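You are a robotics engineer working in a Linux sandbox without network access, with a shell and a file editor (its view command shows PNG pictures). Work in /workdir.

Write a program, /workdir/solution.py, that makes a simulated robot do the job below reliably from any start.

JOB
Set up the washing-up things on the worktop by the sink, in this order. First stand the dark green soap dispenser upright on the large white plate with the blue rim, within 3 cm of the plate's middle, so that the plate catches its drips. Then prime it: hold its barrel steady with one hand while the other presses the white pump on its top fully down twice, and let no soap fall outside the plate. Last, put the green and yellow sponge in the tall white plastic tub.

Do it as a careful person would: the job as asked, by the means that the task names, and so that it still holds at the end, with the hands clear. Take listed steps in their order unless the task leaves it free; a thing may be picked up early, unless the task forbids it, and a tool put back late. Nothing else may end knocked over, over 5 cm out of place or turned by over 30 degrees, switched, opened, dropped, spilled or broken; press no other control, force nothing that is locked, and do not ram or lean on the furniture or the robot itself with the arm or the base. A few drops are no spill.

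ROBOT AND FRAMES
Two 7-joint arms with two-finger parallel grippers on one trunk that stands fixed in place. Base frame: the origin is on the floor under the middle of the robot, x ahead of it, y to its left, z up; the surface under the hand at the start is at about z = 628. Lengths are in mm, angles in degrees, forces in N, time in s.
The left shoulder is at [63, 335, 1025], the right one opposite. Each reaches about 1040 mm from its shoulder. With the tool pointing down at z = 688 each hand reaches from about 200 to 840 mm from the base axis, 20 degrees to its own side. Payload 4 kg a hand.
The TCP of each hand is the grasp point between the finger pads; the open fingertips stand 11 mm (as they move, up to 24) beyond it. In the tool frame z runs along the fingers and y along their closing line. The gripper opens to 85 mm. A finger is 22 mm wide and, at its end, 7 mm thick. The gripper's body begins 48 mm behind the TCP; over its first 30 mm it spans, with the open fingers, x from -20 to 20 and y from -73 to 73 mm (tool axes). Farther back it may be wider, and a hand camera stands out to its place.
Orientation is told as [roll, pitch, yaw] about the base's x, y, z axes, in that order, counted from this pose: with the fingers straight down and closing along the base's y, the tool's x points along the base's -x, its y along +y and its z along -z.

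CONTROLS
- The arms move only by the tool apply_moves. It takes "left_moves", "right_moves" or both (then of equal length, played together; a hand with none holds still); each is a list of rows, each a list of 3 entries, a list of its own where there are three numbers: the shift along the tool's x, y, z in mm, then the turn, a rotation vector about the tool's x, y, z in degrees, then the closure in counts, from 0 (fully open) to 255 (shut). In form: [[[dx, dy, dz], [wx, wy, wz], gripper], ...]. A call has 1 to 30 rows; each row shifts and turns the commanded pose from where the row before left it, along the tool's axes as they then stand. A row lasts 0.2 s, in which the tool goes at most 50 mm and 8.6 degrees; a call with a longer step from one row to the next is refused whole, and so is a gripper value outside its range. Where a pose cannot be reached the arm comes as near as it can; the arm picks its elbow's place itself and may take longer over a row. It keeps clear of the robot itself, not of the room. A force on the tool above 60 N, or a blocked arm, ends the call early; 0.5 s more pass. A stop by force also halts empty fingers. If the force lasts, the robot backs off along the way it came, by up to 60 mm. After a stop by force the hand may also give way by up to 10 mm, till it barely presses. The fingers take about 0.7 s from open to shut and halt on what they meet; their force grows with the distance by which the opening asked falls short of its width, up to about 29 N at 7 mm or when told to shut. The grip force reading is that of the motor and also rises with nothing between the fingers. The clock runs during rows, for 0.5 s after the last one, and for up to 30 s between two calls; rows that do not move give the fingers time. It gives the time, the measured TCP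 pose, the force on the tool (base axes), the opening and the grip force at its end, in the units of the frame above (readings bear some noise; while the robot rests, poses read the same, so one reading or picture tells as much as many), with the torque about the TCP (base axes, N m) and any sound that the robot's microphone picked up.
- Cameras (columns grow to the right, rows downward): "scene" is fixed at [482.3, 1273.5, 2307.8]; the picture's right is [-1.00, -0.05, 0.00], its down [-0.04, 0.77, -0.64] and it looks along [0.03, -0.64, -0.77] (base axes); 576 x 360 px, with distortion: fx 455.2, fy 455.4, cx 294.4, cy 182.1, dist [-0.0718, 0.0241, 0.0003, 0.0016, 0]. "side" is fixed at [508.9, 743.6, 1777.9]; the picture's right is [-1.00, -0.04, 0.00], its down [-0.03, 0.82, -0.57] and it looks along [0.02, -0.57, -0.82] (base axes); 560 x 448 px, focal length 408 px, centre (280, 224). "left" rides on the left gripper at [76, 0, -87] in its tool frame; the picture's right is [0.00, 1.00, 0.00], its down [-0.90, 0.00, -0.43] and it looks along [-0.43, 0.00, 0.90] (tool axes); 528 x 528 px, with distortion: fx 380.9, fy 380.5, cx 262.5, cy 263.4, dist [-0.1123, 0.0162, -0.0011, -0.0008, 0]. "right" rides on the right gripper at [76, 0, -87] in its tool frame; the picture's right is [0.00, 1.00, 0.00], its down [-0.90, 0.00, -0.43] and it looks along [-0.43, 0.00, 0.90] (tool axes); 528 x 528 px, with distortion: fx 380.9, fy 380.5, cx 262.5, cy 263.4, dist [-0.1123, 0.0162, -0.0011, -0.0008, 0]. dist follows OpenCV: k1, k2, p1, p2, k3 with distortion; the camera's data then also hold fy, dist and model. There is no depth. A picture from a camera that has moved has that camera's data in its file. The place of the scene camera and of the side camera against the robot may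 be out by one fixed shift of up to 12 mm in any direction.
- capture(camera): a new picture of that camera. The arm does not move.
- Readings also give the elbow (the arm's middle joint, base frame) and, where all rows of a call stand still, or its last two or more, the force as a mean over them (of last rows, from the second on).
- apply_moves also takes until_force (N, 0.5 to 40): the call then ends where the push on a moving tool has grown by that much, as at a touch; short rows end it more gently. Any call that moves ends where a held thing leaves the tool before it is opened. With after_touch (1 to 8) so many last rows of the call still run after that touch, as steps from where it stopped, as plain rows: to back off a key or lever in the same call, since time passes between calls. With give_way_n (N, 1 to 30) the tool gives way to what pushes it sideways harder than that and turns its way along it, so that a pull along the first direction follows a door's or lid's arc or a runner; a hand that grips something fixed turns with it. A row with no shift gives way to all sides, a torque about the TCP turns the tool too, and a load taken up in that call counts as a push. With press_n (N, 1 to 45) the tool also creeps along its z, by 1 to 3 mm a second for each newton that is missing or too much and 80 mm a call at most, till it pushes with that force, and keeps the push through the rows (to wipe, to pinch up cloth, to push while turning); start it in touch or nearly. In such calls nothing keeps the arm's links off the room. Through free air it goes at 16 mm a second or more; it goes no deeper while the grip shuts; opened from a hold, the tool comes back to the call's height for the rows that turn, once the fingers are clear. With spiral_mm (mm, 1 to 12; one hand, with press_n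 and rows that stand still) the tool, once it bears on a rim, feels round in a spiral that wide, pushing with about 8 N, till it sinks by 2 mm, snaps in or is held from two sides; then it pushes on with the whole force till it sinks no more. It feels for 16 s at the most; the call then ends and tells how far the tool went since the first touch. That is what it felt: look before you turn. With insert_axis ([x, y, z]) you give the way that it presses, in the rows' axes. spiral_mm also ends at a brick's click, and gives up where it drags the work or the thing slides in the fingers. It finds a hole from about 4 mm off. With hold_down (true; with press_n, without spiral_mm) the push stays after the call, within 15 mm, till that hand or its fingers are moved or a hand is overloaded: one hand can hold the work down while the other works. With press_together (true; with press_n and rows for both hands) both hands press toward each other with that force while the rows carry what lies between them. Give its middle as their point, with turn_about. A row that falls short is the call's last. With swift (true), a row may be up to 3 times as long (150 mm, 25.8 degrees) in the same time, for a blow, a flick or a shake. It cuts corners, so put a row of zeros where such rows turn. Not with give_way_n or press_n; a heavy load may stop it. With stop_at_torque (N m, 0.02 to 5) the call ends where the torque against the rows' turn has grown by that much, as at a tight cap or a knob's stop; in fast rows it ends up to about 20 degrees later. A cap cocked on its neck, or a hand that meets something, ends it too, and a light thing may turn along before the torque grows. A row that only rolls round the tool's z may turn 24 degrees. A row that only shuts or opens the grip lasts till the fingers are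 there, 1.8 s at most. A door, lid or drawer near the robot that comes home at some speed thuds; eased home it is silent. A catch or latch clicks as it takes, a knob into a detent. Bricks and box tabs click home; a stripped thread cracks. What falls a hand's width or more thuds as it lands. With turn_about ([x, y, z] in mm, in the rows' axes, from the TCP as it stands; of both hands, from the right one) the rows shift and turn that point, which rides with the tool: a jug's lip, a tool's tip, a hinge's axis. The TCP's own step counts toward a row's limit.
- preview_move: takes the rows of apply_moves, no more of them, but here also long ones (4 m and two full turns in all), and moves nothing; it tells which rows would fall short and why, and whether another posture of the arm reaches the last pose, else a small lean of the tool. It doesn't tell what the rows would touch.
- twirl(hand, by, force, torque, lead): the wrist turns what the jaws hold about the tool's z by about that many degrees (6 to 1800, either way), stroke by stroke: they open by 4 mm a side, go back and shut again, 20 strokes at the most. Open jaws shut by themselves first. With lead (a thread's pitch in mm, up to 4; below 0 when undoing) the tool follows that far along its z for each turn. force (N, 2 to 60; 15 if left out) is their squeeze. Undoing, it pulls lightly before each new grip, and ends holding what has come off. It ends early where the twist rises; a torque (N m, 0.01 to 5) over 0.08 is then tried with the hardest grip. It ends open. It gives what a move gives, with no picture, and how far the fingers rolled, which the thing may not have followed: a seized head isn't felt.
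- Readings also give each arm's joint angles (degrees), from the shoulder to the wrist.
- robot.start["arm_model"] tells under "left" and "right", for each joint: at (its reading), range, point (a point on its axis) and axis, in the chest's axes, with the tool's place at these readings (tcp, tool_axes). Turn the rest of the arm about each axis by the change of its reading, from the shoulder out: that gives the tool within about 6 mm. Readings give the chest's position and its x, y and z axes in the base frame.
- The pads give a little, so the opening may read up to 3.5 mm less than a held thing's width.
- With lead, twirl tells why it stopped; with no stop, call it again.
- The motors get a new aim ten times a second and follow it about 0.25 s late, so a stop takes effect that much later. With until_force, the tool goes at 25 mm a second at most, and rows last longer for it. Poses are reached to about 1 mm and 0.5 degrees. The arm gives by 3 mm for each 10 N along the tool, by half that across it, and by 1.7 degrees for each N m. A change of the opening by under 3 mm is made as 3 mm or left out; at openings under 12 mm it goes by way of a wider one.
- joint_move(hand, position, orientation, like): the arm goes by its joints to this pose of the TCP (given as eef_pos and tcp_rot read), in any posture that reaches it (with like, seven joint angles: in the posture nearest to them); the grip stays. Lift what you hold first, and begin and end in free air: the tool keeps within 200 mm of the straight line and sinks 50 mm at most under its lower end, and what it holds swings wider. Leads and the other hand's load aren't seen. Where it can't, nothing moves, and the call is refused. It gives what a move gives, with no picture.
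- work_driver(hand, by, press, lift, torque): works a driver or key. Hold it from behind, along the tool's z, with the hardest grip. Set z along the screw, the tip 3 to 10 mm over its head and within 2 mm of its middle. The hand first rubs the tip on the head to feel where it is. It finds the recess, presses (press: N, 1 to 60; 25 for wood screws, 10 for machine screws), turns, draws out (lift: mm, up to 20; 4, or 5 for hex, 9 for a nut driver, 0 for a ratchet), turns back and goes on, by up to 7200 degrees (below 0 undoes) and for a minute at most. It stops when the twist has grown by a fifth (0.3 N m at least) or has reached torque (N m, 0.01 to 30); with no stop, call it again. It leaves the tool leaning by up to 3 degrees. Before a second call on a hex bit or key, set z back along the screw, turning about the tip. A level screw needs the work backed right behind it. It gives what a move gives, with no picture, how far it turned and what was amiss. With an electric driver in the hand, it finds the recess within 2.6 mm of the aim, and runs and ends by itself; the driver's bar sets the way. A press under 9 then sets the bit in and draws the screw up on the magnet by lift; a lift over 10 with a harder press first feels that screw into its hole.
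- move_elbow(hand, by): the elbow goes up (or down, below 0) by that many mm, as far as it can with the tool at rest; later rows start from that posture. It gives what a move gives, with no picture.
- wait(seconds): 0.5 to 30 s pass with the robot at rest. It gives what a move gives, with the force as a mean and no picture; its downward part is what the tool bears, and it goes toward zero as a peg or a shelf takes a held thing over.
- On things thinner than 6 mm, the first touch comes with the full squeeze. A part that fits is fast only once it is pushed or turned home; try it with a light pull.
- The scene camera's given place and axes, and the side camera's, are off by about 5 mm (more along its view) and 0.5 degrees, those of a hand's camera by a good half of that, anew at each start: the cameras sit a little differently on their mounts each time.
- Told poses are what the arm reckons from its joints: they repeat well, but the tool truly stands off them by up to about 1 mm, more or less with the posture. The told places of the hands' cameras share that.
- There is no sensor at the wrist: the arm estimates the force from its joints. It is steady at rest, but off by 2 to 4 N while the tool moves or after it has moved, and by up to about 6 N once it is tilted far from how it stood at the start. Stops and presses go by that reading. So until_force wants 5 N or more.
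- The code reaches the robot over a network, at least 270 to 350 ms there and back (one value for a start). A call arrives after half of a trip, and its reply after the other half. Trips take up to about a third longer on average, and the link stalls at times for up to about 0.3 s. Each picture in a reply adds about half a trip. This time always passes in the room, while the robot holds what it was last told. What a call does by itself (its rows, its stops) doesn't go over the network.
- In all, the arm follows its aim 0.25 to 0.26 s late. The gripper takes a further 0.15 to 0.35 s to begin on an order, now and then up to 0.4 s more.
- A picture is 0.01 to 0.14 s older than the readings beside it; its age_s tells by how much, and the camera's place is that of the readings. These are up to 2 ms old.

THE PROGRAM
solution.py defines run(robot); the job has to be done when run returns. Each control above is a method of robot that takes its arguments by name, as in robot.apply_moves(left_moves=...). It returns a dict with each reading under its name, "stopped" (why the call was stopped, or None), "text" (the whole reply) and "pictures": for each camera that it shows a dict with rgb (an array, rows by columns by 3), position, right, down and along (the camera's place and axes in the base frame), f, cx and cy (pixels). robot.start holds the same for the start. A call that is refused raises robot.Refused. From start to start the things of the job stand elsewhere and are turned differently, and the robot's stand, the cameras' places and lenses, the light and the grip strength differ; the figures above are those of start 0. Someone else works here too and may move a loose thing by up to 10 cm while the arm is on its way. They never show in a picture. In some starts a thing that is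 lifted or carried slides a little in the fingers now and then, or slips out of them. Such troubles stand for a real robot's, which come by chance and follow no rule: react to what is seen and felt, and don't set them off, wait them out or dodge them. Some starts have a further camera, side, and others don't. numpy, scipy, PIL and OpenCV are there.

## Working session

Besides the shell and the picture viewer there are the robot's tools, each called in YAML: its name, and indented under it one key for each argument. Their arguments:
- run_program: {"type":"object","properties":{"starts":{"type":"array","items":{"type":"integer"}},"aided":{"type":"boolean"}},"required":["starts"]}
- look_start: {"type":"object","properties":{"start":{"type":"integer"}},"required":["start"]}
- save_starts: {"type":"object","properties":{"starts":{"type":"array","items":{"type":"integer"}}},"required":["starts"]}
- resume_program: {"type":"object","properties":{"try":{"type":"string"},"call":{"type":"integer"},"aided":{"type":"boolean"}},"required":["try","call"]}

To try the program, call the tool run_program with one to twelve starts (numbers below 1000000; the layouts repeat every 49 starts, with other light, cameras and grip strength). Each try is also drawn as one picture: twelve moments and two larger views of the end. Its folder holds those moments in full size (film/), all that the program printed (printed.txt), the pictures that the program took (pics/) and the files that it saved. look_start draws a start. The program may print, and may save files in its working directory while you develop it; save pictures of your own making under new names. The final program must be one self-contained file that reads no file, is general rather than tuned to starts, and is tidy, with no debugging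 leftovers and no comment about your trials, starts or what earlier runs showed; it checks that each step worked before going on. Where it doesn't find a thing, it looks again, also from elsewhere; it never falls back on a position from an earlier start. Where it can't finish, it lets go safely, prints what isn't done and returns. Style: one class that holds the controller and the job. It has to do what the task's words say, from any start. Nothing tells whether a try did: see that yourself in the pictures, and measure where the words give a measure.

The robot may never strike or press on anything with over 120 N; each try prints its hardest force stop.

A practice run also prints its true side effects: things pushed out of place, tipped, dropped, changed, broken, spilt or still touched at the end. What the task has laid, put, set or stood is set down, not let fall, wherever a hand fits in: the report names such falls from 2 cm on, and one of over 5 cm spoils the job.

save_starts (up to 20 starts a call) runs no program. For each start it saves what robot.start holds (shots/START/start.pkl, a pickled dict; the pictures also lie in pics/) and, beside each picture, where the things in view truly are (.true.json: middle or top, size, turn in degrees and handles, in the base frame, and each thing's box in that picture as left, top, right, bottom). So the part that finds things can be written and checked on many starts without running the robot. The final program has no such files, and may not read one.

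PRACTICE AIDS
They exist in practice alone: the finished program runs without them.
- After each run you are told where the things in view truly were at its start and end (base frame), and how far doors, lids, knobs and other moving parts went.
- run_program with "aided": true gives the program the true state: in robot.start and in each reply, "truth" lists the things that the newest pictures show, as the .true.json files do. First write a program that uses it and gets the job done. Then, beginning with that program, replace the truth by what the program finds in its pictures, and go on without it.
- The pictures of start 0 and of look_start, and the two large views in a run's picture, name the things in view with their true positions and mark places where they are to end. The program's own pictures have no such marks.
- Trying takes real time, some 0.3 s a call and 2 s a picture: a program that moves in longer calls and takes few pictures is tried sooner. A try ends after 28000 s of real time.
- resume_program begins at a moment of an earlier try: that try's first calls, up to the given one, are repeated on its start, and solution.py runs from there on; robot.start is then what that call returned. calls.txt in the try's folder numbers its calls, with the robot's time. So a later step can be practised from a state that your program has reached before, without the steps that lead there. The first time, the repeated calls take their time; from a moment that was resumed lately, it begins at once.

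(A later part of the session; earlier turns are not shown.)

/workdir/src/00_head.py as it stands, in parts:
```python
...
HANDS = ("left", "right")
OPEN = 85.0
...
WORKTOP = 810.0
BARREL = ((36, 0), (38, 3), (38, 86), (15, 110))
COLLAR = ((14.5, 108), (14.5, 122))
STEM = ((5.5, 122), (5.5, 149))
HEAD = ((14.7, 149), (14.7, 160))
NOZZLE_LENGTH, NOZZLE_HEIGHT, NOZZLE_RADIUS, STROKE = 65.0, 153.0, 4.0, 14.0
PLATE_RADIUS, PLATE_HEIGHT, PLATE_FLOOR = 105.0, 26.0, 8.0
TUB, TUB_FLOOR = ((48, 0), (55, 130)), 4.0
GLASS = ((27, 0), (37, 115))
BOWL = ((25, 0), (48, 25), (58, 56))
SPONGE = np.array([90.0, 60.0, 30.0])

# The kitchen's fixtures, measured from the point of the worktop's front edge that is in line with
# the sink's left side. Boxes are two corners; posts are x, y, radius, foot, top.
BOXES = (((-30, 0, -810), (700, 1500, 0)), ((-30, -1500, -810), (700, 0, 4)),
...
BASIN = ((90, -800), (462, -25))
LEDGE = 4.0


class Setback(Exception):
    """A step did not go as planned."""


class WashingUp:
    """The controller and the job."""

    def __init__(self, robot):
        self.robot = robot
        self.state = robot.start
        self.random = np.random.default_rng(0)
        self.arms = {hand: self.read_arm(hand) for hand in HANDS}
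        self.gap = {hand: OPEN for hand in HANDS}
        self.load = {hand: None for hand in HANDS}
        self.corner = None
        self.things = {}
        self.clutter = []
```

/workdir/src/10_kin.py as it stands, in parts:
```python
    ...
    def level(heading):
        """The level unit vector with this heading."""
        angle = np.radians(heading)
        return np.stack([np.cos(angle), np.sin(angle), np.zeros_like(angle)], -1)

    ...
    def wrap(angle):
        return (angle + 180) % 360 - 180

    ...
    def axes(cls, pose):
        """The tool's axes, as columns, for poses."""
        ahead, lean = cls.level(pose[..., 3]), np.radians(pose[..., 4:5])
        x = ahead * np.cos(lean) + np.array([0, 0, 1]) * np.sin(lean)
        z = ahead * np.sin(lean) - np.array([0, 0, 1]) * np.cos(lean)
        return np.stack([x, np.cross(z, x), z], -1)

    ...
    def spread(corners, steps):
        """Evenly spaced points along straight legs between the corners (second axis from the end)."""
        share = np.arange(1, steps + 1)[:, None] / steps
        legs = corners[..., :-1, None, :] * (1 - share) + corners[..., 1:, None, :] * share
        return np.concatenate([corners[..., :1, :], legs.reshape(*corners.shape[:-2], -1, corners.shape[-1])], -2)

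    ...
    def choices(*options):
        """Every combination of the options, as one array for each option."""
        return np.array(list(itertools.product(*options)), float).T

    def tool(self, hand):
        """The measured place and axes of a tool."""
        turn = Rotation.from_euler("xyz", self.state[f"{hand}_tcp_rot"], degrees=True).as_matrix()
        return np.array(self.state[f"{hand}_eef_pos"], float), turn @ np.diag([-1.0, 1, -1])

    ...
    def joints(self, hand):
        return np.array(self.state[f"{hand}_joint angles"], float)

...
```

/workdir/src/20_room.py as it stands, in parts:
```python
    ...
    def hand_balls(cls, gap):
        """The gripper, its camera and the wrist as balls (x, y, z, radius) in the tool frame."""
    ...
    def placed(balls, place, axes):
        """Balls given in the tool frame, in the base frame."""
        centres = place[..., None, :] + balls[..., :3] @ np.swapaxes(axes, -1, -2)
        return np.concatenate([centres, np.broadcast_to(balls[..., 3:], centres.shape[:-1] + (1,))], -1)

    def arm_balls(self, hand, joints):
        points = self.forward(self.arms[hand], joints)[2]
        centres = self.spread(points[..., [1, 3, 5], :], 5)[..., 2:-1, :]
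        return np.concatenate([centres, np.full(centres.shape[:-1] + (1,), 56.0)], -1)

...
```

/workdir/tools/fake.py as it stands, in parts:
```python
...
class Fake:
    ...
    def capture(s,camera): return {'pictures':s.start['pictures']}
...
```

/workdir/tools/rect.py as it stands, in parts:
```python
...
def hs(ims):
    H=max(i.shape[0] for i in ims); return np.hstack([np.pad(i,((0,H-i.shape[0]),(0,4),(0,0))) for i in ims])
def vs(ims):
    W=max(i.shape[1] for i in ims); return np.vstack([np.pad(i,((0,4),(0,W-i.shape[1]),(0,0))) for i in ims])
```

View /workdir/out/a.png

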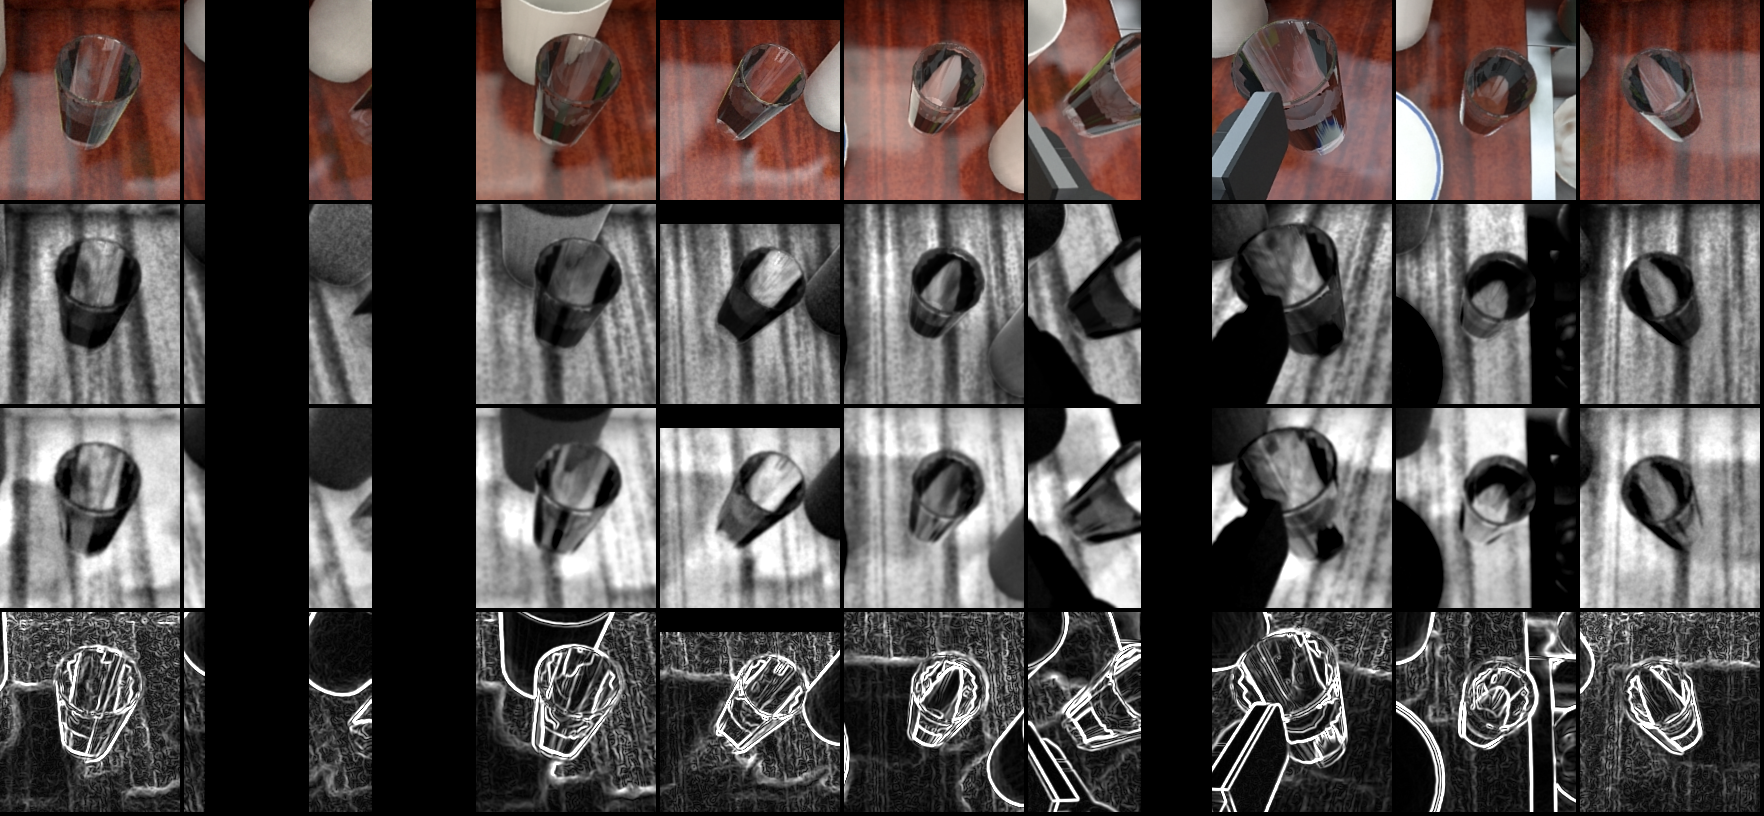

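```bash
cd /workdir && cat > src/40_see.py <<'EOF'

    # ------------------------------------------------------------------ seeing

    def look(self, hand):
        return self.view(hand, self.robot.capture(camera=hand)["pictures"][hand])

    def view(self, hand, picture):
        """A hand's picture freed of distortion, with each pixel rated from -1 to 1 for every colour."""
        lens = np.array([[picture["f"], 0, picture["cx"]], [0, picture.get("fy", picture["f"]), picture["cy"]], [0, 0, 1]])
        grid = cv2.initUndistortRectifyMap(lens, np.array(picture.get("dist", np.zeros(5))), None, PINHOLE,
                                           (PICTURE, PICTURE), cv2.CV_32FC1)
        rgb = cv2.GaussianBlur(cv2.remap(picture["rgb"].astype(np.float32), *grid, cv2.INTER_LINEAR), (0, 0), 0.7)
        view = {"hand": hand, "told": np.array(picture["position"], float), "tool": self.tool(hand)[1],
                "matrix": PINHOLE @ np.array([picture["right"], picture["down"], picture["along"]])}
        shade = np.log(rgb + 12)
        if self.state[f"{hand}_finger_gap"] > OPEN - 1:
            self.calibrate(view, shade[..., 1])
        seen = cv2.remap(np.ones(picture["rgb"].shape[:2], np.uint8), *grid, cv2.INTER_NEAREST)
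        view["seen"] = cv2.erode(seen, np.ones((5, 5))).astype(np.float32) * ~self.hidden(view)
        view.update({name: (2 * share - 1) * view["seen"] for name, share in self.colours(rgb, shade).items()})
        return view

    @staticmethod
    def colours(rgb, shade):
        def rising(values, low, high):
            return np.clip((values - low) / (high - low), 0, 1).astype(np.float32)

        def blurred(values, width):
            return cv2.GaussianBlur(values, (0, 0), width)

        red, light, blue = shade[..., 0] - shade[..., 1], rgb[..., 1], shade[..., 2] - shade[..., 1]
        yellow = rising(-blue - red, 0.35, 0.5) * rising(red, -0.05, 0.05) * rising(light, 70, 90)
        wood = rising(red, 0.09, 0.2) * (1 - yellow)
        nearby = np.maximum(cv2.dilate(light, np.ones((7, 7))), 140)
        white = rising(light / nearby, 0.55, 0.75) * rising(np.abs(red), 0.16, 0.09) * rising(np.abs(blue), 0.24, 0.16)
        rim, scourer = rising(blue - red, 0.12, 0.25) * rising(light, 55, 75), rising(-red, 0.3, 0.42) * rising(-blue, 0.1, 0.2)
        glow = (rgb[..., 0] / 255) ** 2.2 - (light / 255) ** 2.2
        usual = (cv2.blur(glow * wood, (151, 151)) + 1e-4) / (cv2.blur(wood, (151, 151)) + 1e-3)
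        busy = blurred(np.sqrt((cv2.Sobel(shade, -1, 1, 0) ** 2 + cv2.Sobel(shade, -1, 0, 1) ** 2).sum(-1)), 1.5)
        glassy = np.maximum(rising(glow / usual, 0.6, 0.3), rising(busy, 0.5, 1.1))
        return {"wood": wood, "white": white, "rim": rim, "china": np.maximum(white, rim), "scourer": scourer,
                "sponge": np.maximum(scourer, yellow), "glass": glassy * (1 - blurred(white, 2)) + 0.5 * blurred(white, 2),
                "bottle": rising(-red, 0.02, 0.1) * rising(blue, 0.03, -0.04) * rising(light, 135, 105) * (1 - scourer)}

    def calibrate(self, view, shade):
        """Gathers evidence on how far a hand's camera sits from its told place, from the edges of the open pads."""
        hand, (place, axes) = view["hand"], self.tool(view["hand"])
        slopes = [cv2.Sobel(cv2.GaussianBlur(shade, (0, 0), 0.8), -1, *order) for order in ((1, 0), (0, 1))]
        for edge in np.concatenate([np.array(PAD_EDGES) * [1, side, 1] for side in (-1, 1)]):
            points = place + self.spread(edge, int(np.linalg.norm(edge[1] - edge[0]) / 5) + 2) @ axes.T
            spots = (points - view["told"] - (MOUNTS @ axes.T)[:, None]) @ view["matrix"].T
            spots = (spots[..., :2] / spots[..., 2:]).astype(np.float32)
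            along = (spots[:, -1] - spots[:, 0]).mean(0)
            across = (slopes[0] * along[1] - slopes[1] * along[0]) / np.linalg.norm(along)
            self.mount_score[hand] += np.sqrt(np.abs(cv2.remap(across, spots, None, cv2.INTER_LINEAR).mean(1))) * len(points)

    def eye(self, view):
        return view["told"] + view["tool"] @ MOUNTS[self.mount_score[view["hand"]].argmax()]

    def project(self, view, points):
        spots = (points - self.eye(view)) @ view["matrix"].T
        return spots[..., :2] / np.maximum(spots[..., 2:], 1)

    def sample(self, view, colour, points):
        spots = self.project(view, points)
        return ndimage.map_coordinates(view[colour], np.moveaxis(spots[..., ::-1], -1, 0), order=1)

    def hidden(self, view):
        """The pixels that the robot's own hands may cover."""
        pixels = np.stack([*np.meshgrid(*[np.arange(1.5, PICTURE, 4)] * 2), np.ones((PICTURE // 4,) * 2)], -1)
        rays = pixels @ np.linalg.inv(view["matrix"]).T
        rays /= np.linalg.norm(rays, axis=-1, keepdims=True)
        covered = np.zeros(rays.shape[:2], bool)
        for hand in HANDS:
            balls = self.placed(self.hand_balls(self.state[f"{hand}_finger_gap"]), *self.tool(hand))
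            for *centre, radius in balls if hand == view["hand"] else [*balls, *self.arm_balls(hand, self.joints(hand))]:
                offset = centre - self.eye(view)
                if np.linalg.norm(offset) > radius + 30:
                    covered |= rays @ offset > np.sqrt(offset @ offset - (radius + 3) ** 2)
        return np.kron(covered, np.ones((4, 4), bool))

    @classmethod
    def turned(cls, outline):
        """Points on an upright body of revolution."""
        circle = cls.level(np.arange(0, 360, 10.0))
        return np.concatenate([circle * radius + [0, 0, height] for radius, height in outline])

    def paint(self, view, parts):
        """A patch of the picture in which each convex part is painted with its number, and where the patch lies."""
        spots = [np.clip(self.project(view, points), -2000, 2000) for points, _ in parts]
        low = np.clip(np.concatenate(spots).min(0) - 9, 0, PICTURE).astype(int)
        high = np.clip(np.concatenate(spots).max(0) + 10, 0, PICTURE).astype(int)
        patch = np.zeros(np.maximum(high - low, 0)[::-1], np.uint8)
        for number, part in enumerate(spots if patch.size else (), 1):
            cv2.fillConvexPoly(patch, cv2.convexHull(np.round((part - low) * 16).astype(np.int32)), number, shift=4)
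        return patch, (slice(low[1], high[1]), slice(low[0], high[0]))

    def match(self, views, parts):
        """How well convex parts, each with its colour, explain the views: 1 is perfect, 0 says nothing."""
        colours = sorted({colour for _, colour in parts})
        sums, areas = np.zeros((2, len(colours))), np.zeros((2, len(colours)))
        whole = np.zeros(len(colours))
        for view in views:
            patch, window = self.paint(view, parts)
            if not patch.any():
                continue
            size = (PINHOLE[0, 0] / np.linalg.norm(parts[0][0].mean(0) - self.eye(view))) ** 2
            for index, colour in enumerate(colours):
                inside = np.array([False] + [own == colour for _, own in parts], np.uint8)[patch]
                around = cv2.dilate(inside, np.ones((3, 3)), iterations=7) * (patch == 0)
                whole[index] = max(whole[index], size)
                for row, (mask, sign) in enumerate(((inside, 1), (around, -1))):
                    sums[row, index] += sign * np.sum(view[colour][window] * mask)
                    areas[row, index] += np.sum(view["seen"][window] * mask)
        return float(np.mean(sums / (areas + 100 + 200 * whole)))

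    def fit(self, views, model, seeds, steps):
        """The parameters for which a model matches best, climbing from the best seeds, and that match."""
        results = []
        for score, best in sorted(((self.match(views, model(*seed)), tuple(seed)) for seed in seeds), reverse=True)[:3]:
            if results and np.all(np.abs(best - results[0][1]) < 3 * np.array(steps)):
                continue
            best = np.array(best)
            for scale in (1, 0.5, 0.25, 0.12, 0.06):
                moves, misses = itertools.cycle(np.concatenate([np.diag(steps), -np.diag(steps)]) * scale), 0
                while misses < 2 * len(steps):
                    trial = best + next(moves)
                    value = self.match(views, model(*trial))
                    best, score, misses = (trial, value, 0) if value > score else (best, score, misses + 1)
            results.append((score, best))
        return max(results, key=lambda result: result[0], default=(0.0, None))

    def seeds(self, views, colour, region, height, step):
        """Places in a region (two corners) over which the views mostly show a colour at some height."""
        x, y = self.choices(*(np.arange(low, high, step) for low, high in zip(*region)))
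        points = np.stack([x, y, np.full(len(x), height)], -1)
        return points[sum(self.sample(view, colour, points) for view in views) > 0.3, :2]

    def blank(self, views, parts):
        """The views with what is already explained taken out."""
        views = [{key: np.copy(value) if key != "hand" else value for key, value in view.items()} for view in views]
        for view in views:
            patch, window = self.paint(view, parts)
            for layer in view.values():
                if patch.size and np.shape(layer) == (PICTURE, PICTURE):
                    layer[window] *= cv2.dilate(patch, np.ones((7, 7))) == 0
        return views
EOF
python - <<'EOF'
import re
p='/workdir/src/00_head.py'; s=open(p).read()
s=s.replace('''LEDGE = 4.0
''','''LEDGE = 4.0

# Pictures are redrawn for this pinhole camera. MOUNTS are the shifts that a hand's camera may have
# against its told place, and PAD_EDGES the edges of an open finger that show which it is.
PICTURE = 600
PINHOLE = np.array([[380, 0, PICTURE / 2], [0, 380, PICTURE / 2], [0, 0, 1.0]])
MOUNTS = np.array(list(itertools.product(np.arange(-7, 7.1, 0.5), repeat=3)))
PAD_EDGES = (((11, 49.6, -24), (11, 49.6, 9)), ((11, 43.9, -24), (11, 43.9, 9)),
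             ((11, 44.5, 11), (11, 48.5, 11)), ((11, 44.5, -26.5), (11, 48.5, -26.5)),
             ((-11, 42.6, -24), (-11, 42.6, 7)), ((-6, 42.6, 11), (6, 42.6, 11)))
''').replace('''        self.corner = None
''','''        self.mount_score = {hand: -1e-6 * np.linalg.norm(MOUNTS, axis=1) for hand in HANDS}
        self.corner = None
''')
open(p,'w').write(s)
EOF
cat > tools/build.sh <<'EOF'
#!/bin/bash
cd /workdir; cat src/*.py $1 > ${2:-solution.py}
EOF
chmod +x tools/build.sh; tools/build.sh "" out/dev.py
cat > tools/ds.py <<'EOF'
import sys,pickle,cv2,numpy as np,time
sys.path[:0]=['/workdir/tools','/workdir/out']
from rect import hs,vs
import dev
np.set_printoptions(precision=1,suppress=True,linewidth=170)
STARTS=(5,46,31,37,21,1,9,32,23,67,89,124)
class R: pass
def load(s,run='007'):
    L=pickle.load(open(f'/workdir/runs/{run}_start{s}/log.pkl','rb'))
    r=R(); r.start=L[0][2]; J=dev.WashingUp(r); V=[]; T={}
    for h,pic,st,tr in L:
        J.state=st; v=J.view(h,pic); v['pic']=pic; V.append(v)
        for t in tr or []: T.setdefault(t['name'],t)
    return J,V,T
def und(v):
    p=v['pic']; K=np.array([[p['f'],0,p['cx']],[0,p['fy'],p['cy']],[0,0,1]])
    g=cv2.initUndistortRectifyMap(K,p['dist'],None,dev.PINHOLE,(600,600),cv2.CV_32FC1)
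    return cv2.remap(p['rgb'][:,:,::-1].copy(),*g,cv2.INTER_LINEAR)
def gray(m): return np.repeat(((m+1)*127).astype(np.uint8)[...,None],3,2)
EOF
cat > tools/v1.py <<'EOF'
from ds import *
ims=[]
for s in STARTS:
    t=time.time(); J,V,T=load(s)
    print(s,[dev.MOUNTS[J.mount_score[h].argmax()] for h in dev.HANDS],round(time.time()-t,1))
    if s in (21,5):
        for k in (6,7):
            v=V[k]; im=cv2.resize(und(v),None,fx=3,fy=3,interpolation=cv2.INTER_CUBIC); im=(255*(im/255.)**0.65).astype(np.uint8)
            L=pickle.load(open(f'/workdir/runs/007_start{s}/log.pkl','rb')); J.state=L[k][2]; p,A=J.tool(v['hand'])
            for e in dev.PAD_EDGES:
                for sd in(-1,1):
                    cv2.polylines(im,[((J.project(v,p+(np.array(e)*[1,sd,1])@A.T)+.5)*3-.5).round().astype(np.int32)],False,(0,255,255),1)
            ims.append(np.hstack([im[1010:1560,230:600],im[1010:1560,1200:1570]]))
    if s==21:
        v=V[7]; cv2.imwrite('out/b.png',cv2.resize(vs([hs([und(v)]+[gray(v[c]) for c in('wood','white')]),hs([gray(v[c]) for c in('bottle','glass','china')])]),None,fx=.8,fy=.8))
cv2.imwrite('out/a.png',vs([hs(ims[0:2]),hs(ims[2:4])]))
EOF
python tools/v1.py
```

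```text
5 [array([ 2. , -0.5, -2. ]), array([-0.5,  2.5, -4.5])] 1.3
46 [array([-1. ,  1.5,  3.5]), array([ 0. , -2.5,  1.5])] 1.1
31 [array([-1. , -0.5,  0.5]), array([-1.5,  0.5, -2. ])] 1.0
37 [array([-2. , -1.5,  6. ]), array([ 4.5,  2. , -4.5])] 1.0
21 [array([ 0.5,  0. , -2.5]), array([-2.5, -4.5, -4. ])] 1.2
1 [array([-2.5,  3.5,  2. ]), array([-1.5,  2.5,  0.5])] 1.0
9 [array([ 0.5,  0. , -0.5]), array([-3. , -2. ,  5.5])] 1.0
32 [array([ 0. , -2. ,  1.5]), array([-1. , -1. , -4.5])] 1.0
23 [array([ 2. , -1. ,  2.5]), array([-0.5,  1. ,  0. ])] 1.0
67 [array([ 0.5, -1. , -5. ]), array([-3. , -2. ,  1.5])] 1.0
89 [array([-2. , -2. ,  3.5]), array([-2.5,  0. , -0.5])] 1.0
124 [array([-0.5, -0.5, -6.5]), array([ 1. ,  1.5, -2. ])] 1.0
```

View /workdir/out/a.png

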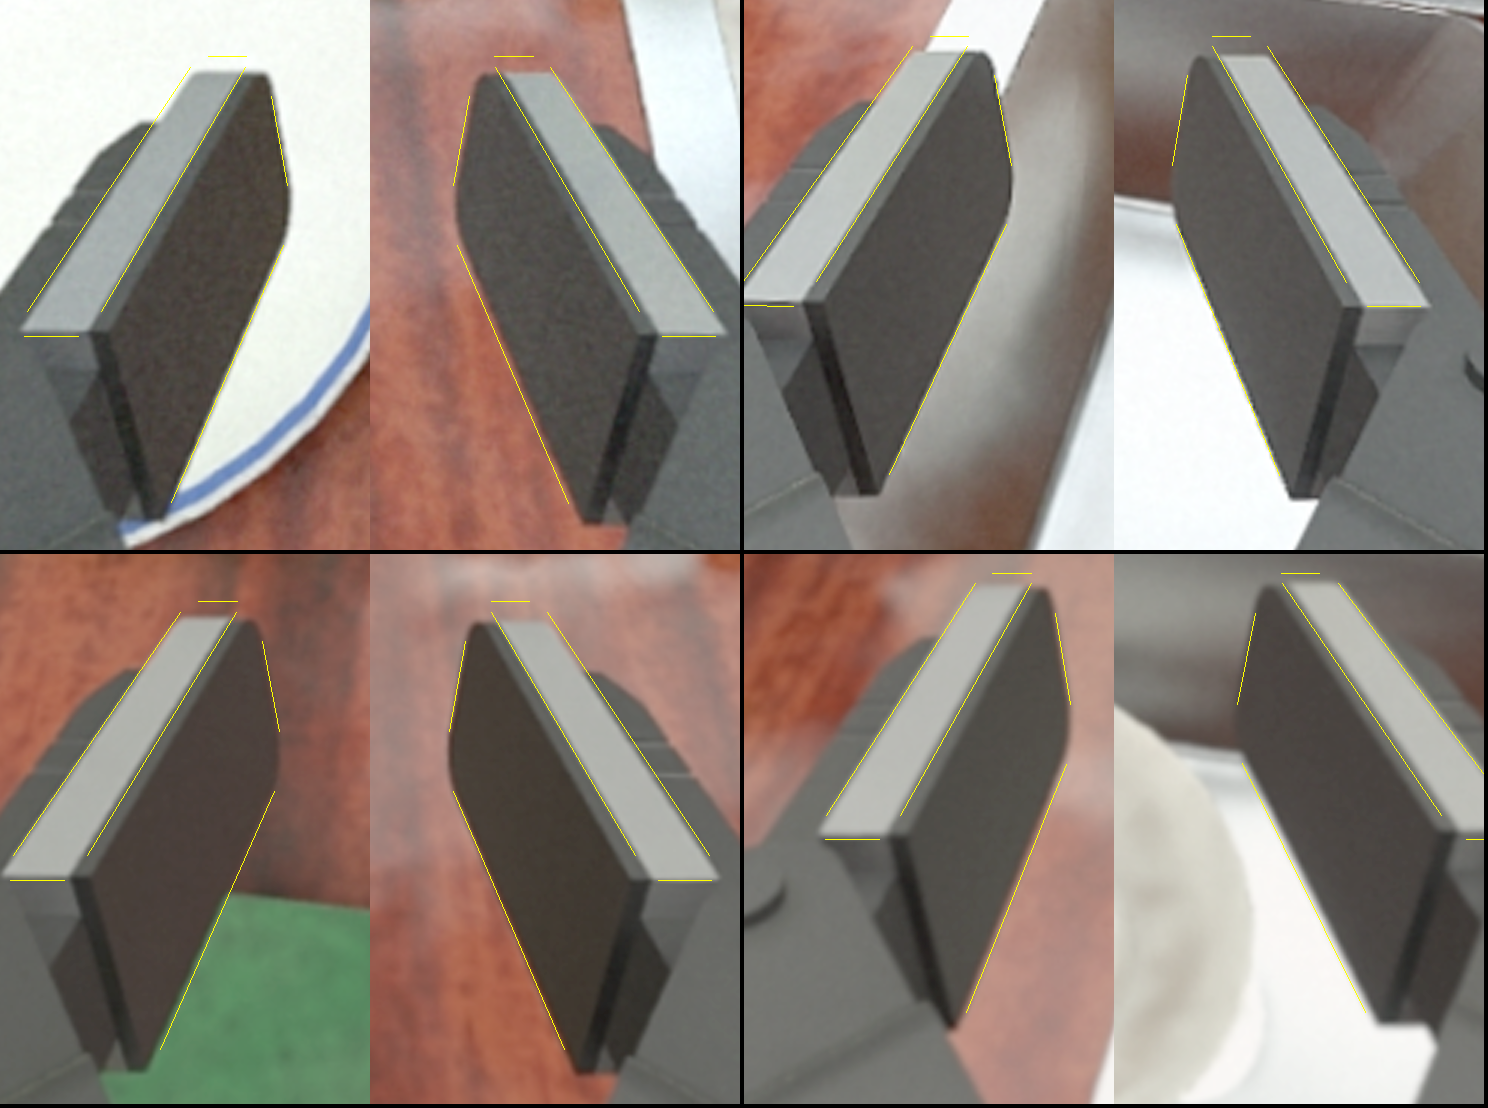

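View /workdir/out/b.png

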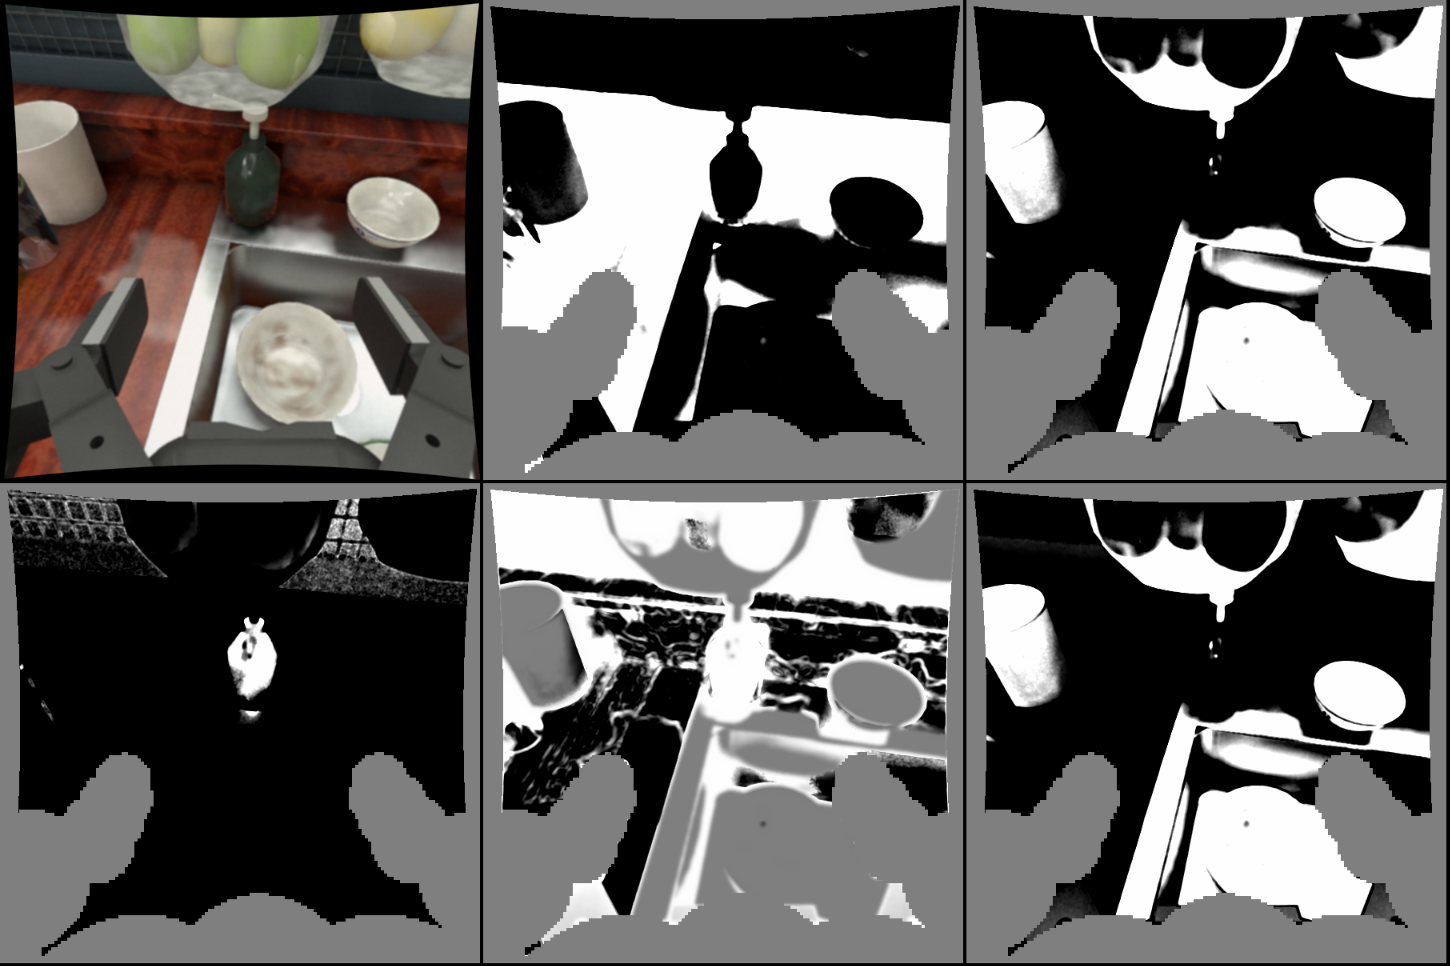

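```bash
cd /workdir && python - <<'EOF'
p='/workdir/src/00_head.py'; s=open(p).read()
s=s.replace('''(((11, 49.6, -24), (11, 49.6, 9)), ((11, 43.9, -24), (11, 43.9, 9)),
             ((11, 44.5, 11), (11, 48.5, 11)),''','''(((11, 49.5, -24), (11, 48.9, 6)), ((11, 43.9, -24), (11, 43.9, 6)),
             ((11, 44.5, 8.2), (11, 48.5, 8.2)),''')
open(p,'w').write(s)
p='/workdir/src/40_see.py'; s=open(p).read()
s=s.replace('''rising(-red, 0.02, 0.1) * rising(blue, 0.03, -0.04)''','''rising(-red, -0.06, 0.1) * rising(blue, 0.06, -0.02)''')
s=s.replace('''colours = sorted({colour for _, colour in parts})''','''colours = sorted({colour for _, colour in parts if colour})''')
open(p,'w').write(s)
EOF
cat > src/45_find.py <<'EOF'

    # ------------------------------------------------------------------ finding things

    def find_corner(self, views):
        """Where the wood ends: at the worktop's front edge and at the sink's left side."""
        def edge(places, others, order):
            points = np.stack(np.broadcast_arrays(places[:, None], others, WORKTOP), -1)[..., order]
            wood = [sum(self.sample(view, "wood", points + side * np.eye(3)[order[0]]) for view in views) for side in (-4, 4)]
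            step = ndimage.gaussian_filter1d((np.clip(wood[1], -1, 1) - np.clip(wood[0], -1, 1)).mean(1), 3)
            if step.max() < 0.3:
                raise Setback("the worktop's edges were not found")
            return places[step.argmax()]

        front = edge(np.arange(100.0, 500), np.arange(-300.0, 700, 10), [0, 1, 2])
        self.corner = np.array([front, edge(np.arange(-500.0, 350), front + np.arange(70.0, 450, 10), [1, 0, 2])])

    def ground(self, x, y):
        """The point of the worktop, the sink's ledge or the plate at which a thing would stand."""
        if "plate" in self.things and np.linalg.norm(self.things["plate"]["foot"][:2] - (x, y)) < PLATE_RADIUS - 30:
            return np.array([x, y, WORKTOP + PLATE_FLOOR])
        return np.array([x, y, WORKTOP + LEDGE * np.clip((self.corner[1] - y + 30) / 20, 0, 1)])

    def vessel_parts(self, name, x, y):
        outline, colour = VESSELS[name]
        return [(self.turned(outline) + (self.ground(x, y) if name == "bowl" else (x, y, WORKTOP)), colour)]

    def find_vessel(self, name, views):
        """Looks for the plate, the tub, the glass or the bowl, and notes its place."""
        outline, colour = VESSELS[name]
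        for other in {"plate", "tub"} & set(self.things) - {name}:
            if name != "plate":
                views = self.blank(views, self.vessel_parts(other, *self.things[other]["foot"][:2]))
        region = self.corner + np.array(LEDGE_AREA if name == "bowl" else WORK_AREA)
        seeds = self.seeds(views, colour, region, WORKTOP + outline[-1][1] / 2, outline[-1][0] / 3)
        score, place = self.fit(views, lambda x, y: self.vessel_parts(name, x, y), seeds, (10, 10))
        if name == "plate" and place is not None:
            ring = self.turned([(PLATE_RADIUS - 5, PLATE_HEIGHT - 2)]) + (*place, WORKTOP)
            score *= np.sum([self.sample(view, "rim", ring) > 0 for view in views]) > 6
        if score < (0.3 if name == "glass" else 0.5):
            return False
        self.things[name] = {"foot": self.ground(*place) if name == "bowl" else np.array([*place, WORKTOP]), "score": score}
        return True

    def dispenser_parts(self, foot, axes):
        """The dispenser with its foot and its axes (the nozzle's, a cross one, the barrel's)."""
        tube = self.turned([(NOZZLE_RADIUS, 10), (NOZZLE_RADIUS, NOZZLE_LENGTH)])[::3, ::-1] + [0, 0, NOZZLE_HEIGHT]
        parts = [(self.turned(BARREL), None), (self.turned([(38, 45), *BARREL[2:]]), "bottle"), (self.turned(COLLAR), "bottle"),
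                 (self.turned(STEM), "white"), (self.turned(HEAD), "white"), (tube, "white")]
        return [(foot + points @ axes.T, colour) for points, colour in parts]

    def find_dispenser(self, views):
        """Looks for the standing dispenser and notes its foot and the heading of its nozzle."""
        def model(x, y, nozzle):
            return self.dispenser_parts(self.ground(x, y), Rotation.from_euler("z", nozzle, degrees=True).as_matrix())

        region = self.corner + np.array([(WORK_AREA[0][0], LEDGE_AREA[0][1]), WORK_AREA[1]])
        seeds = self.seeds(views, "bottle", region, WORKTOP + 85, 14)
        score, place = self.fit(views, lambda x, y: model(x, y, 0)[:-1], seeds, (8, 8))
        if score < 0.3:
            return False
        score, best = self.fit(views, model, [(*place, nozzle) for nozzle in range(-180, 180, 6)], (2, 2, 6))
        self.things["dispenser"] = {"foot": self.ground(*best[:2]), "nozzle": best[2], "lying": None, "score": score}
        return True

    def sponge_pose(self, x, y, heading, upward):
        """The middle and axes of the sponge lying with one of its axes (0 long, 1 wide, 2 thick) upward."""
        axes = np.insert(self.level(np.array([heading, heading + 90.0])), upward, (0, 0, 1), 0).T
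        return self.ground(x, y) + (0, 0, SPONGE[upward] / 2 + 1), axes

    def find_sponge(self, views):
        """Looks for the sponge, lying on any of its sides, and notes its middle and axes."""
        box, fits = self.choices(*[(-0.5, 0.5)] * 3).T * SPONGE, []
        for upward in (2, 1, 0):
            def model(*place):
                middle, axes = self.sponge_pose(*place, upward)
                return [(middle + box @ axes.T, "sponge")]

            spots = self.seeds(views, "sponge", self.corner + np.array(WORK_AREA), WORKTOP + SPONGE[upward] / 2, 14)
            score, best = self.fit(views, model, [(*spot, turn) for spot in spots for turn in (0, 45, 90, 135)], (8, 8, 12))
            fits.append((score + 0.02 * (upward == 2), upward, best))
        score, upward, best = max(fits)
        if score < 0.55:
            return False
        middle, axes = self.sponge_pose(*best, upward)
        self.things["sponge"] = {"middle": middle, "axes": axes, "upward": upward, "score": score}
        return True

    def find_clutter(self, views):
        """Covers whatever else lies low on the worktop with posts."""
        x, y = self.choices(*(np.arange(low, high, 5.0) for low, high in zip(*(self.corner + np.array(WORK_AREA)))))
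        points = np.stack([x, y, np.full(len(x), WORKTOP + 18)], -1)
        for name in set(self.things) & set(VESSELS):
            views = self.blank(views, self.vessel_parts(name, *self.things[name]["foot"][:2]))
        if "sponge" in self.things:
            sponge = self.things["sponge"]
            views = self.blank(views, [(sponge["middle"] + self.choices(*[(-0.55, 0.55)] * 3).T * SPONGE @ sponge["axes"].T, None)])
        wood = np.array([self.sample(view, "wood", points) for view in views])
        taken = ((wood.min(0) < -0.5) & (wood.max(0) < 0.5) & (y > self.corner[1] + 15) & (x > self.corner[0] + 15))
        taken = ndimage.binary_opening(taken.reshape(len(set(x)), -1), np.ones((3, 3))).ravel()
        points, self.clutter = points[taken, :2], []
        while len(points) and len(self.clutter) < 30:
            near = np.linalg.norm(points[:, None] - points, axis=-1) < 24
            group = near[near.sum(1).argmax()]
            middle = points[group].mean(0)
            self.clutter.append((*middle, np.linalg.norm(points[group] - middle, axis=1).max() + 4, WORKTOP, WORKTOP + 40))
            points = points[~group]
EOF
python - <<'EOF'
p='/workdir/src/00_head.py'; s=open(p).read()
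s=s.replace('''SPONGE = np.array([90.0, 60.0, 30.0])
''','''SPONGE = np.array([90.0, 60.0, 30.0])
VESSELS = {"plate": (((55, 0), (PLATE_RADIUS, PLATE_HEIGHT - 2), (PLATE_RADIUS, PLATE_HEIGHT)), "china"),
           "tub": (TUB, "white"), "glass": (GLASS, "glass"), "bowl": (BOWL, "china")}
''').replace('''LEDGE = 4.0
''','''LEDGE = 4.0
WORK_AREA, LEDGE_AREA = ((0, 0), (570, 700)), ((450, -420), (570, 0))
''')
open(p,'w').write(s)
EOF
tools/build.sh "" out/dev.py
cat > tools/v2.py <<'EOF'
from ds import *
N={'plate':'dinner plate','tub':'white tub','glass':'tall glass','dispenser':'dish soap dispenser','sponge':'sponge'}
names=set()
for s in STARTS:
    J,V,T=load(s); names|=set(T); t=time.time()
    J.find_corner(V); o=f"{s} c{J.corner-(np.array(T['sink tap spout']['pivot'][:2])-[500,-417])}"
    for n in ('plate','tub','glass','bowl','dispenser','sponge'):
        t=time.time()
        ok=J.find_vessel(n,V) if n in dev.VESSELS else J.find_dispenser(V[2:]) if n=='dispenser' else J.find_sponge(V)
        if not ok: o+=f' {n} NONE'; continue
        th=J.things[n]; p=th.get('foot',th.get('middle'))[:2]
        ref=np.array(T[N[n]]['centre'][:2]) if n in N else J.corner
        o+=f" {n[:3]}{p-ref}{th['score']:.2f}/{time.time()-t:.0f}s"
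        if n=='dispenser': o+=f" nz{J.wrap(th['nozzle']-T[N[n]]['yaw']+90):.0f}"
        if n=='sponge':
            c=np.array(T['sponge']['corners']); e=max((c[1]-c[0],c[2]-c[1]),key=np.linalg.norm)
            o+=f" up{th['upward']} {(np.degrees(np.arctan2(th['axes'][1,0],th['axes'][0,0])-np.arctan2(e[1],e[0]))+90)%180-90:.0f}"
    J.find_clutter(V); o+=f' cl{len(J.clutter)}'
    print(o,flush=True)
    if s==5: print(np.array(J.clutter)[:,:3].round().tolist())
print(names)
EOF
python tools/v2.py
```

```text
5 c[1. 4.] pla[ 1.6 -4.8]0.65/0s tub[-0.6  0. ]0.88/0s gla[-288.  357.]0.45/1s bow[ 516.7 -233.6]0.83/0s dis[0.6 1. ]0.74/0s nz-1 spo[-1.  1.]0.87/0s up2 1 cl4
[[470.0, 295.0, 22.0], [420.0, 234.0, 23.0], [398.0, 659.0, 25.0], [401.0, 629.0, 11.0]]
46 c[1. 5.] pla[-5.4  4. ]0.59/0s tub[ 2.2 -0.2]0.69/0s gla[-239.4  445.4]0.43/1s bow[ 515.5 -236.7]0.82/0s dis[ 1.5 -1. ]0.73/0s nz-1 spo[2.  0.6]0.84/0s up2 -0 cl8
31 c[1. 5.] pla[-5.1  0.6]0.62/0s tub[-0.1  0.6]0.76/0s gla[-289.9  474.1]0.41/0s bow[ 515.5 -239.1]0.83/0s dis[ 2.5 -2.8]0.77/0s nz-2 spo[-1.  0.]0.89/1s up2 1 cl7
37 c[-2.  3.] pla[-0.6 -6.9]0.72/0s tub[-4.  -1.5]0.80/0s gla[-138.6  123.1]0.38/0s bow[ 518.  -234.2]0.80/0s dis[-0.3 -1.3]0.76/1s nz0 spo[-2.  -1.5]0.84/1s up2 -1 cl9
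21 c[-1.  3.] pla[-4.1 -3. ]0.68/0s tub[-0.2 -0.5]0.69/0s gla[-299.8  445.3]0.38/0s bow[ 519.8 -231.7]0.82/0s dis[3.  3.4]0.54/0s nz-52 spo[-0. -0.]0.88/1s up2 -0 cl4
1 c[2. 4.] pla[ 0.5 -5.4]0.63/0s tub[ 3.4 -0.5]0.78/0s gla[-290.1  278. ]0.35/1s bow[ 514.9 -235.5]0.85/0s dis[2.2 0.7]0.68/0s nz2 spo[1.5 1. ]0.92/0s up2 0 cl8
9 c[1. 5.] pla[-2.1 -4. ]0.64/0s tub[ 0.2 -1.3]0.84/0s gla[-291.7  266.4]0.36/0s bow[ 514.9 -237.9]0.82/0s dis[ 1.  -2.3]0.68/0s nz3 spo[-2.5  0. ]0.85/1s up2 -1 cl6
32 c[3. 4.] pla[3.9 2.6]0.59/0s tub[-2.  -1.3]0.78/0s gla[-252.9  439.5]0.39/0s bow[ 515.5 -234.2]0.83/0s dis[1.2 1.2]0.73/0s nz0 spo[ 1. -1.]0.88/1s up2 0 cl8
23 c[2. 5.] pla[-0.5 -3.3]0.64/0s tub[-2.7 -0.2]0.80/0s gla[-289.5  280.7]0.36/0s bow[ 514.8 -231.7]0.80/0s dis[-4.2  2.2]0.60/1s nz0 spo[-0.5  0.5]0.87/0s up2 0 cl7
67 c[3. 4.] pla[2.4 5.5]0.59/0s tub[-0.9  2. ]0.83/0s gla[-289.8  327.2]0.40/0s bow[ 517.4 -234.2]0.84/0s dis[0.4 1. ]0.66/0s nz1 spo[ 0.5 -3. ]0.87/0s up2 0 cl7
89 c[4. 5.] pla[ 4.  -5.2]0.63/0s tub[3.  0.5]0.78/0s gla[-290.6  255.6]0.44/0s bow[ 513.6 -234.2]0.79/0s dis[-1.5  0.5]0.64/0s nz3 spo[-2.  1.]0.88/1s up2 -1 cl6
124 c[1. 3.] pla[ 1.8 -5.5]0.61/0s tub[ 2.7 -0.3]0.75/0s gla[1.1 4.8]0.41/0s bow[ 516.7 -231.7]0.81/0s dis[-0.7  2.4]0.73/0s nz2 spo[ 0. -1.]0.88/0s up2 1 cl8
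{'white tub', 'noodle bowl', 'dinner plate', 'soap pump', 'opened fish sauce bottle cap', 'dish brush', 'opened fish sauce bottle', 'small plate', 'tall glass', 'mung bean jar lid', 'muddy lime', 'bag of chayote', 'sink tap lever', 'bag of lemons', 'sink tap spout', 'rice bowl', 'dish soap dispenser', 'sponge'}
```

```bash
cd /workdir && cat > tools/v3.py <<'EOF'
from ds import *
ims=[]
for s in (5,46,21,89):
    J,V,T=load(s); J.find_corner(V)
    c=T['dinner plate']['centre']
    print(J.fit(V,lambda x,y,r,h:[(J.turned(((55,0),(r,h-2),(r,h)))+(x,y,810),'china')],[(*c[:2],105,26)],(4,4,4,4)),T['dinner plate'])
    c=T['white tub']['centre']
    print(J.fit(V,lambda x,y,r,r2,h:[(J.turned(((r,0),(r2,h)))+(x,y,810),'white')],[(*c[:2],48,55,130)],(4,4,4,4,4)),c)
    J.find_vessel('plate',V); J.find_vessel('tub',V)
    W=V
    for o in ('plate','tub'): W=J.blank(W,J.vessel_parts(o,*J.things[o]['foot'][:2]))
    c=T['tall glass']['centre']; P=J.vessel_parts('glass',*c[:2]); print('glass',J.match(W,P),[round(J.match([w],P),2) for w in W])
    print(J.fit(W,lambda x,y,r,r2,h:[(J.turned(((r,0),(r2,h)))+(x,y,810),'glass')],[(*c[:2],27,37,115)],(4,4,4,4,4)),c)
    row=[]
    for w in W:
        pa,win=J.paint(w,P)
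        if pa.any():
            g=gray(w['glass'][win]); g[cv2.morphologyEx(pa,cv2.MORPH_GRADIENT,np.ones((2,2)))>0]=(0,0,255); row.append(g)
    ims.append(hs(row))
cv2.imwrite('out/a.png',vs(ims))
EOF
python tools/v3.py
```

```text
(0.9591112554513557, array([570.8, 434.8, 110.3,  26.2])) {'name': 'dinner plate', 'centre': [570.0, 435.0, 824.0], 'size': [220.0, 209.0, 29.0], 'yaw': -90.0, 'tilt': 0, 'foot_top_z': [810.0, 839.0]}
(0.9325895863899223, array([792.8, 350.5,  48. ,  57.8, 131. ])) [793.0, 351.0, 875.0]
glass 0.3131953005098157 [0.27, 0.0, 0.34, 0.0, 0.38, 0.23, 0.28, 0.38]
(0.5108093626583616, array([699.8, 204.5,  31.8,  41.5, 118. ])) [700.0, 204.0, 868.0]
(0.9222146846497855, array([585.5, 191.5, 110.5,  25. ])) {'name': 'dinner plate', 'centre': [587.0, 191.0, 824.0], 'size': [220.0, 209.0, 29.0], 'yaw': 126.0, 'tilt': 0, 'foot_top_z': [810.0, 839.0]}
(0.7699251285316084, array([712.8, -91.5,  48.2,  57.8, 133. ])) [714.0, -91.0, 875.0]
glass 0.33648554375551887 [0.41, 0.16, 0.27, 0.0, 0.0, 0.22, 0.0, 0.46]
(0.46714194499398465, array([603.5, -81. ,  34.5,  41. , 112. ])) [602.0, -81.0, 868.0]
(0.9498629760550565, array([755.3, 409.5, 110.3,  27.8])) {'name': 'dinner plate', 'centre': [755.0, 411.0, 824.0], 'size': [220.0, 209.0, 29.0], 'yaw': 160.0, 'tilt': 0, 'foot_top_z': [810.0, 839.0]}
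(0.7531173784365286, array([802. , 180.5,  47.3,  57.8, 133.5])) [805.0, 181.0, 875.0]
glass 0.3422374849078464 [0.34, 0.0, 0.18, 0.0, 0.41, 0.53, 0.27, 0.38]
(0.5065701748929927, array([698. , 169.8,  31. ,  41. , 119.8])) [700.0, 170.0, 868.0]
(0.9402039730936769, array([609.5, 424. , 111.2,  25.5])) {'name': 'dinner plate', 'centre': [608.0, 424.0, 824.0], 'size': [220.0, 209.0, 29.0], 'yaw': 149.0, 'tilt': 0, 'foot_top_z': [810.0, 839.0]}
(0.8870201922787913, array([598. ,  78.5,  47.5,  58.5, 131. ])) [598.0, 79.0, 875.0]
glass 0.2931238538738352 [0.27, 0.0, 0.31, 0.0, 0.45, 0.22, 0.24, 0.0]
(0.5129819604560624, array([650. , 207.5,  30.5,  41. , 123. ])) [650.0, 207.0, 868.0]
```

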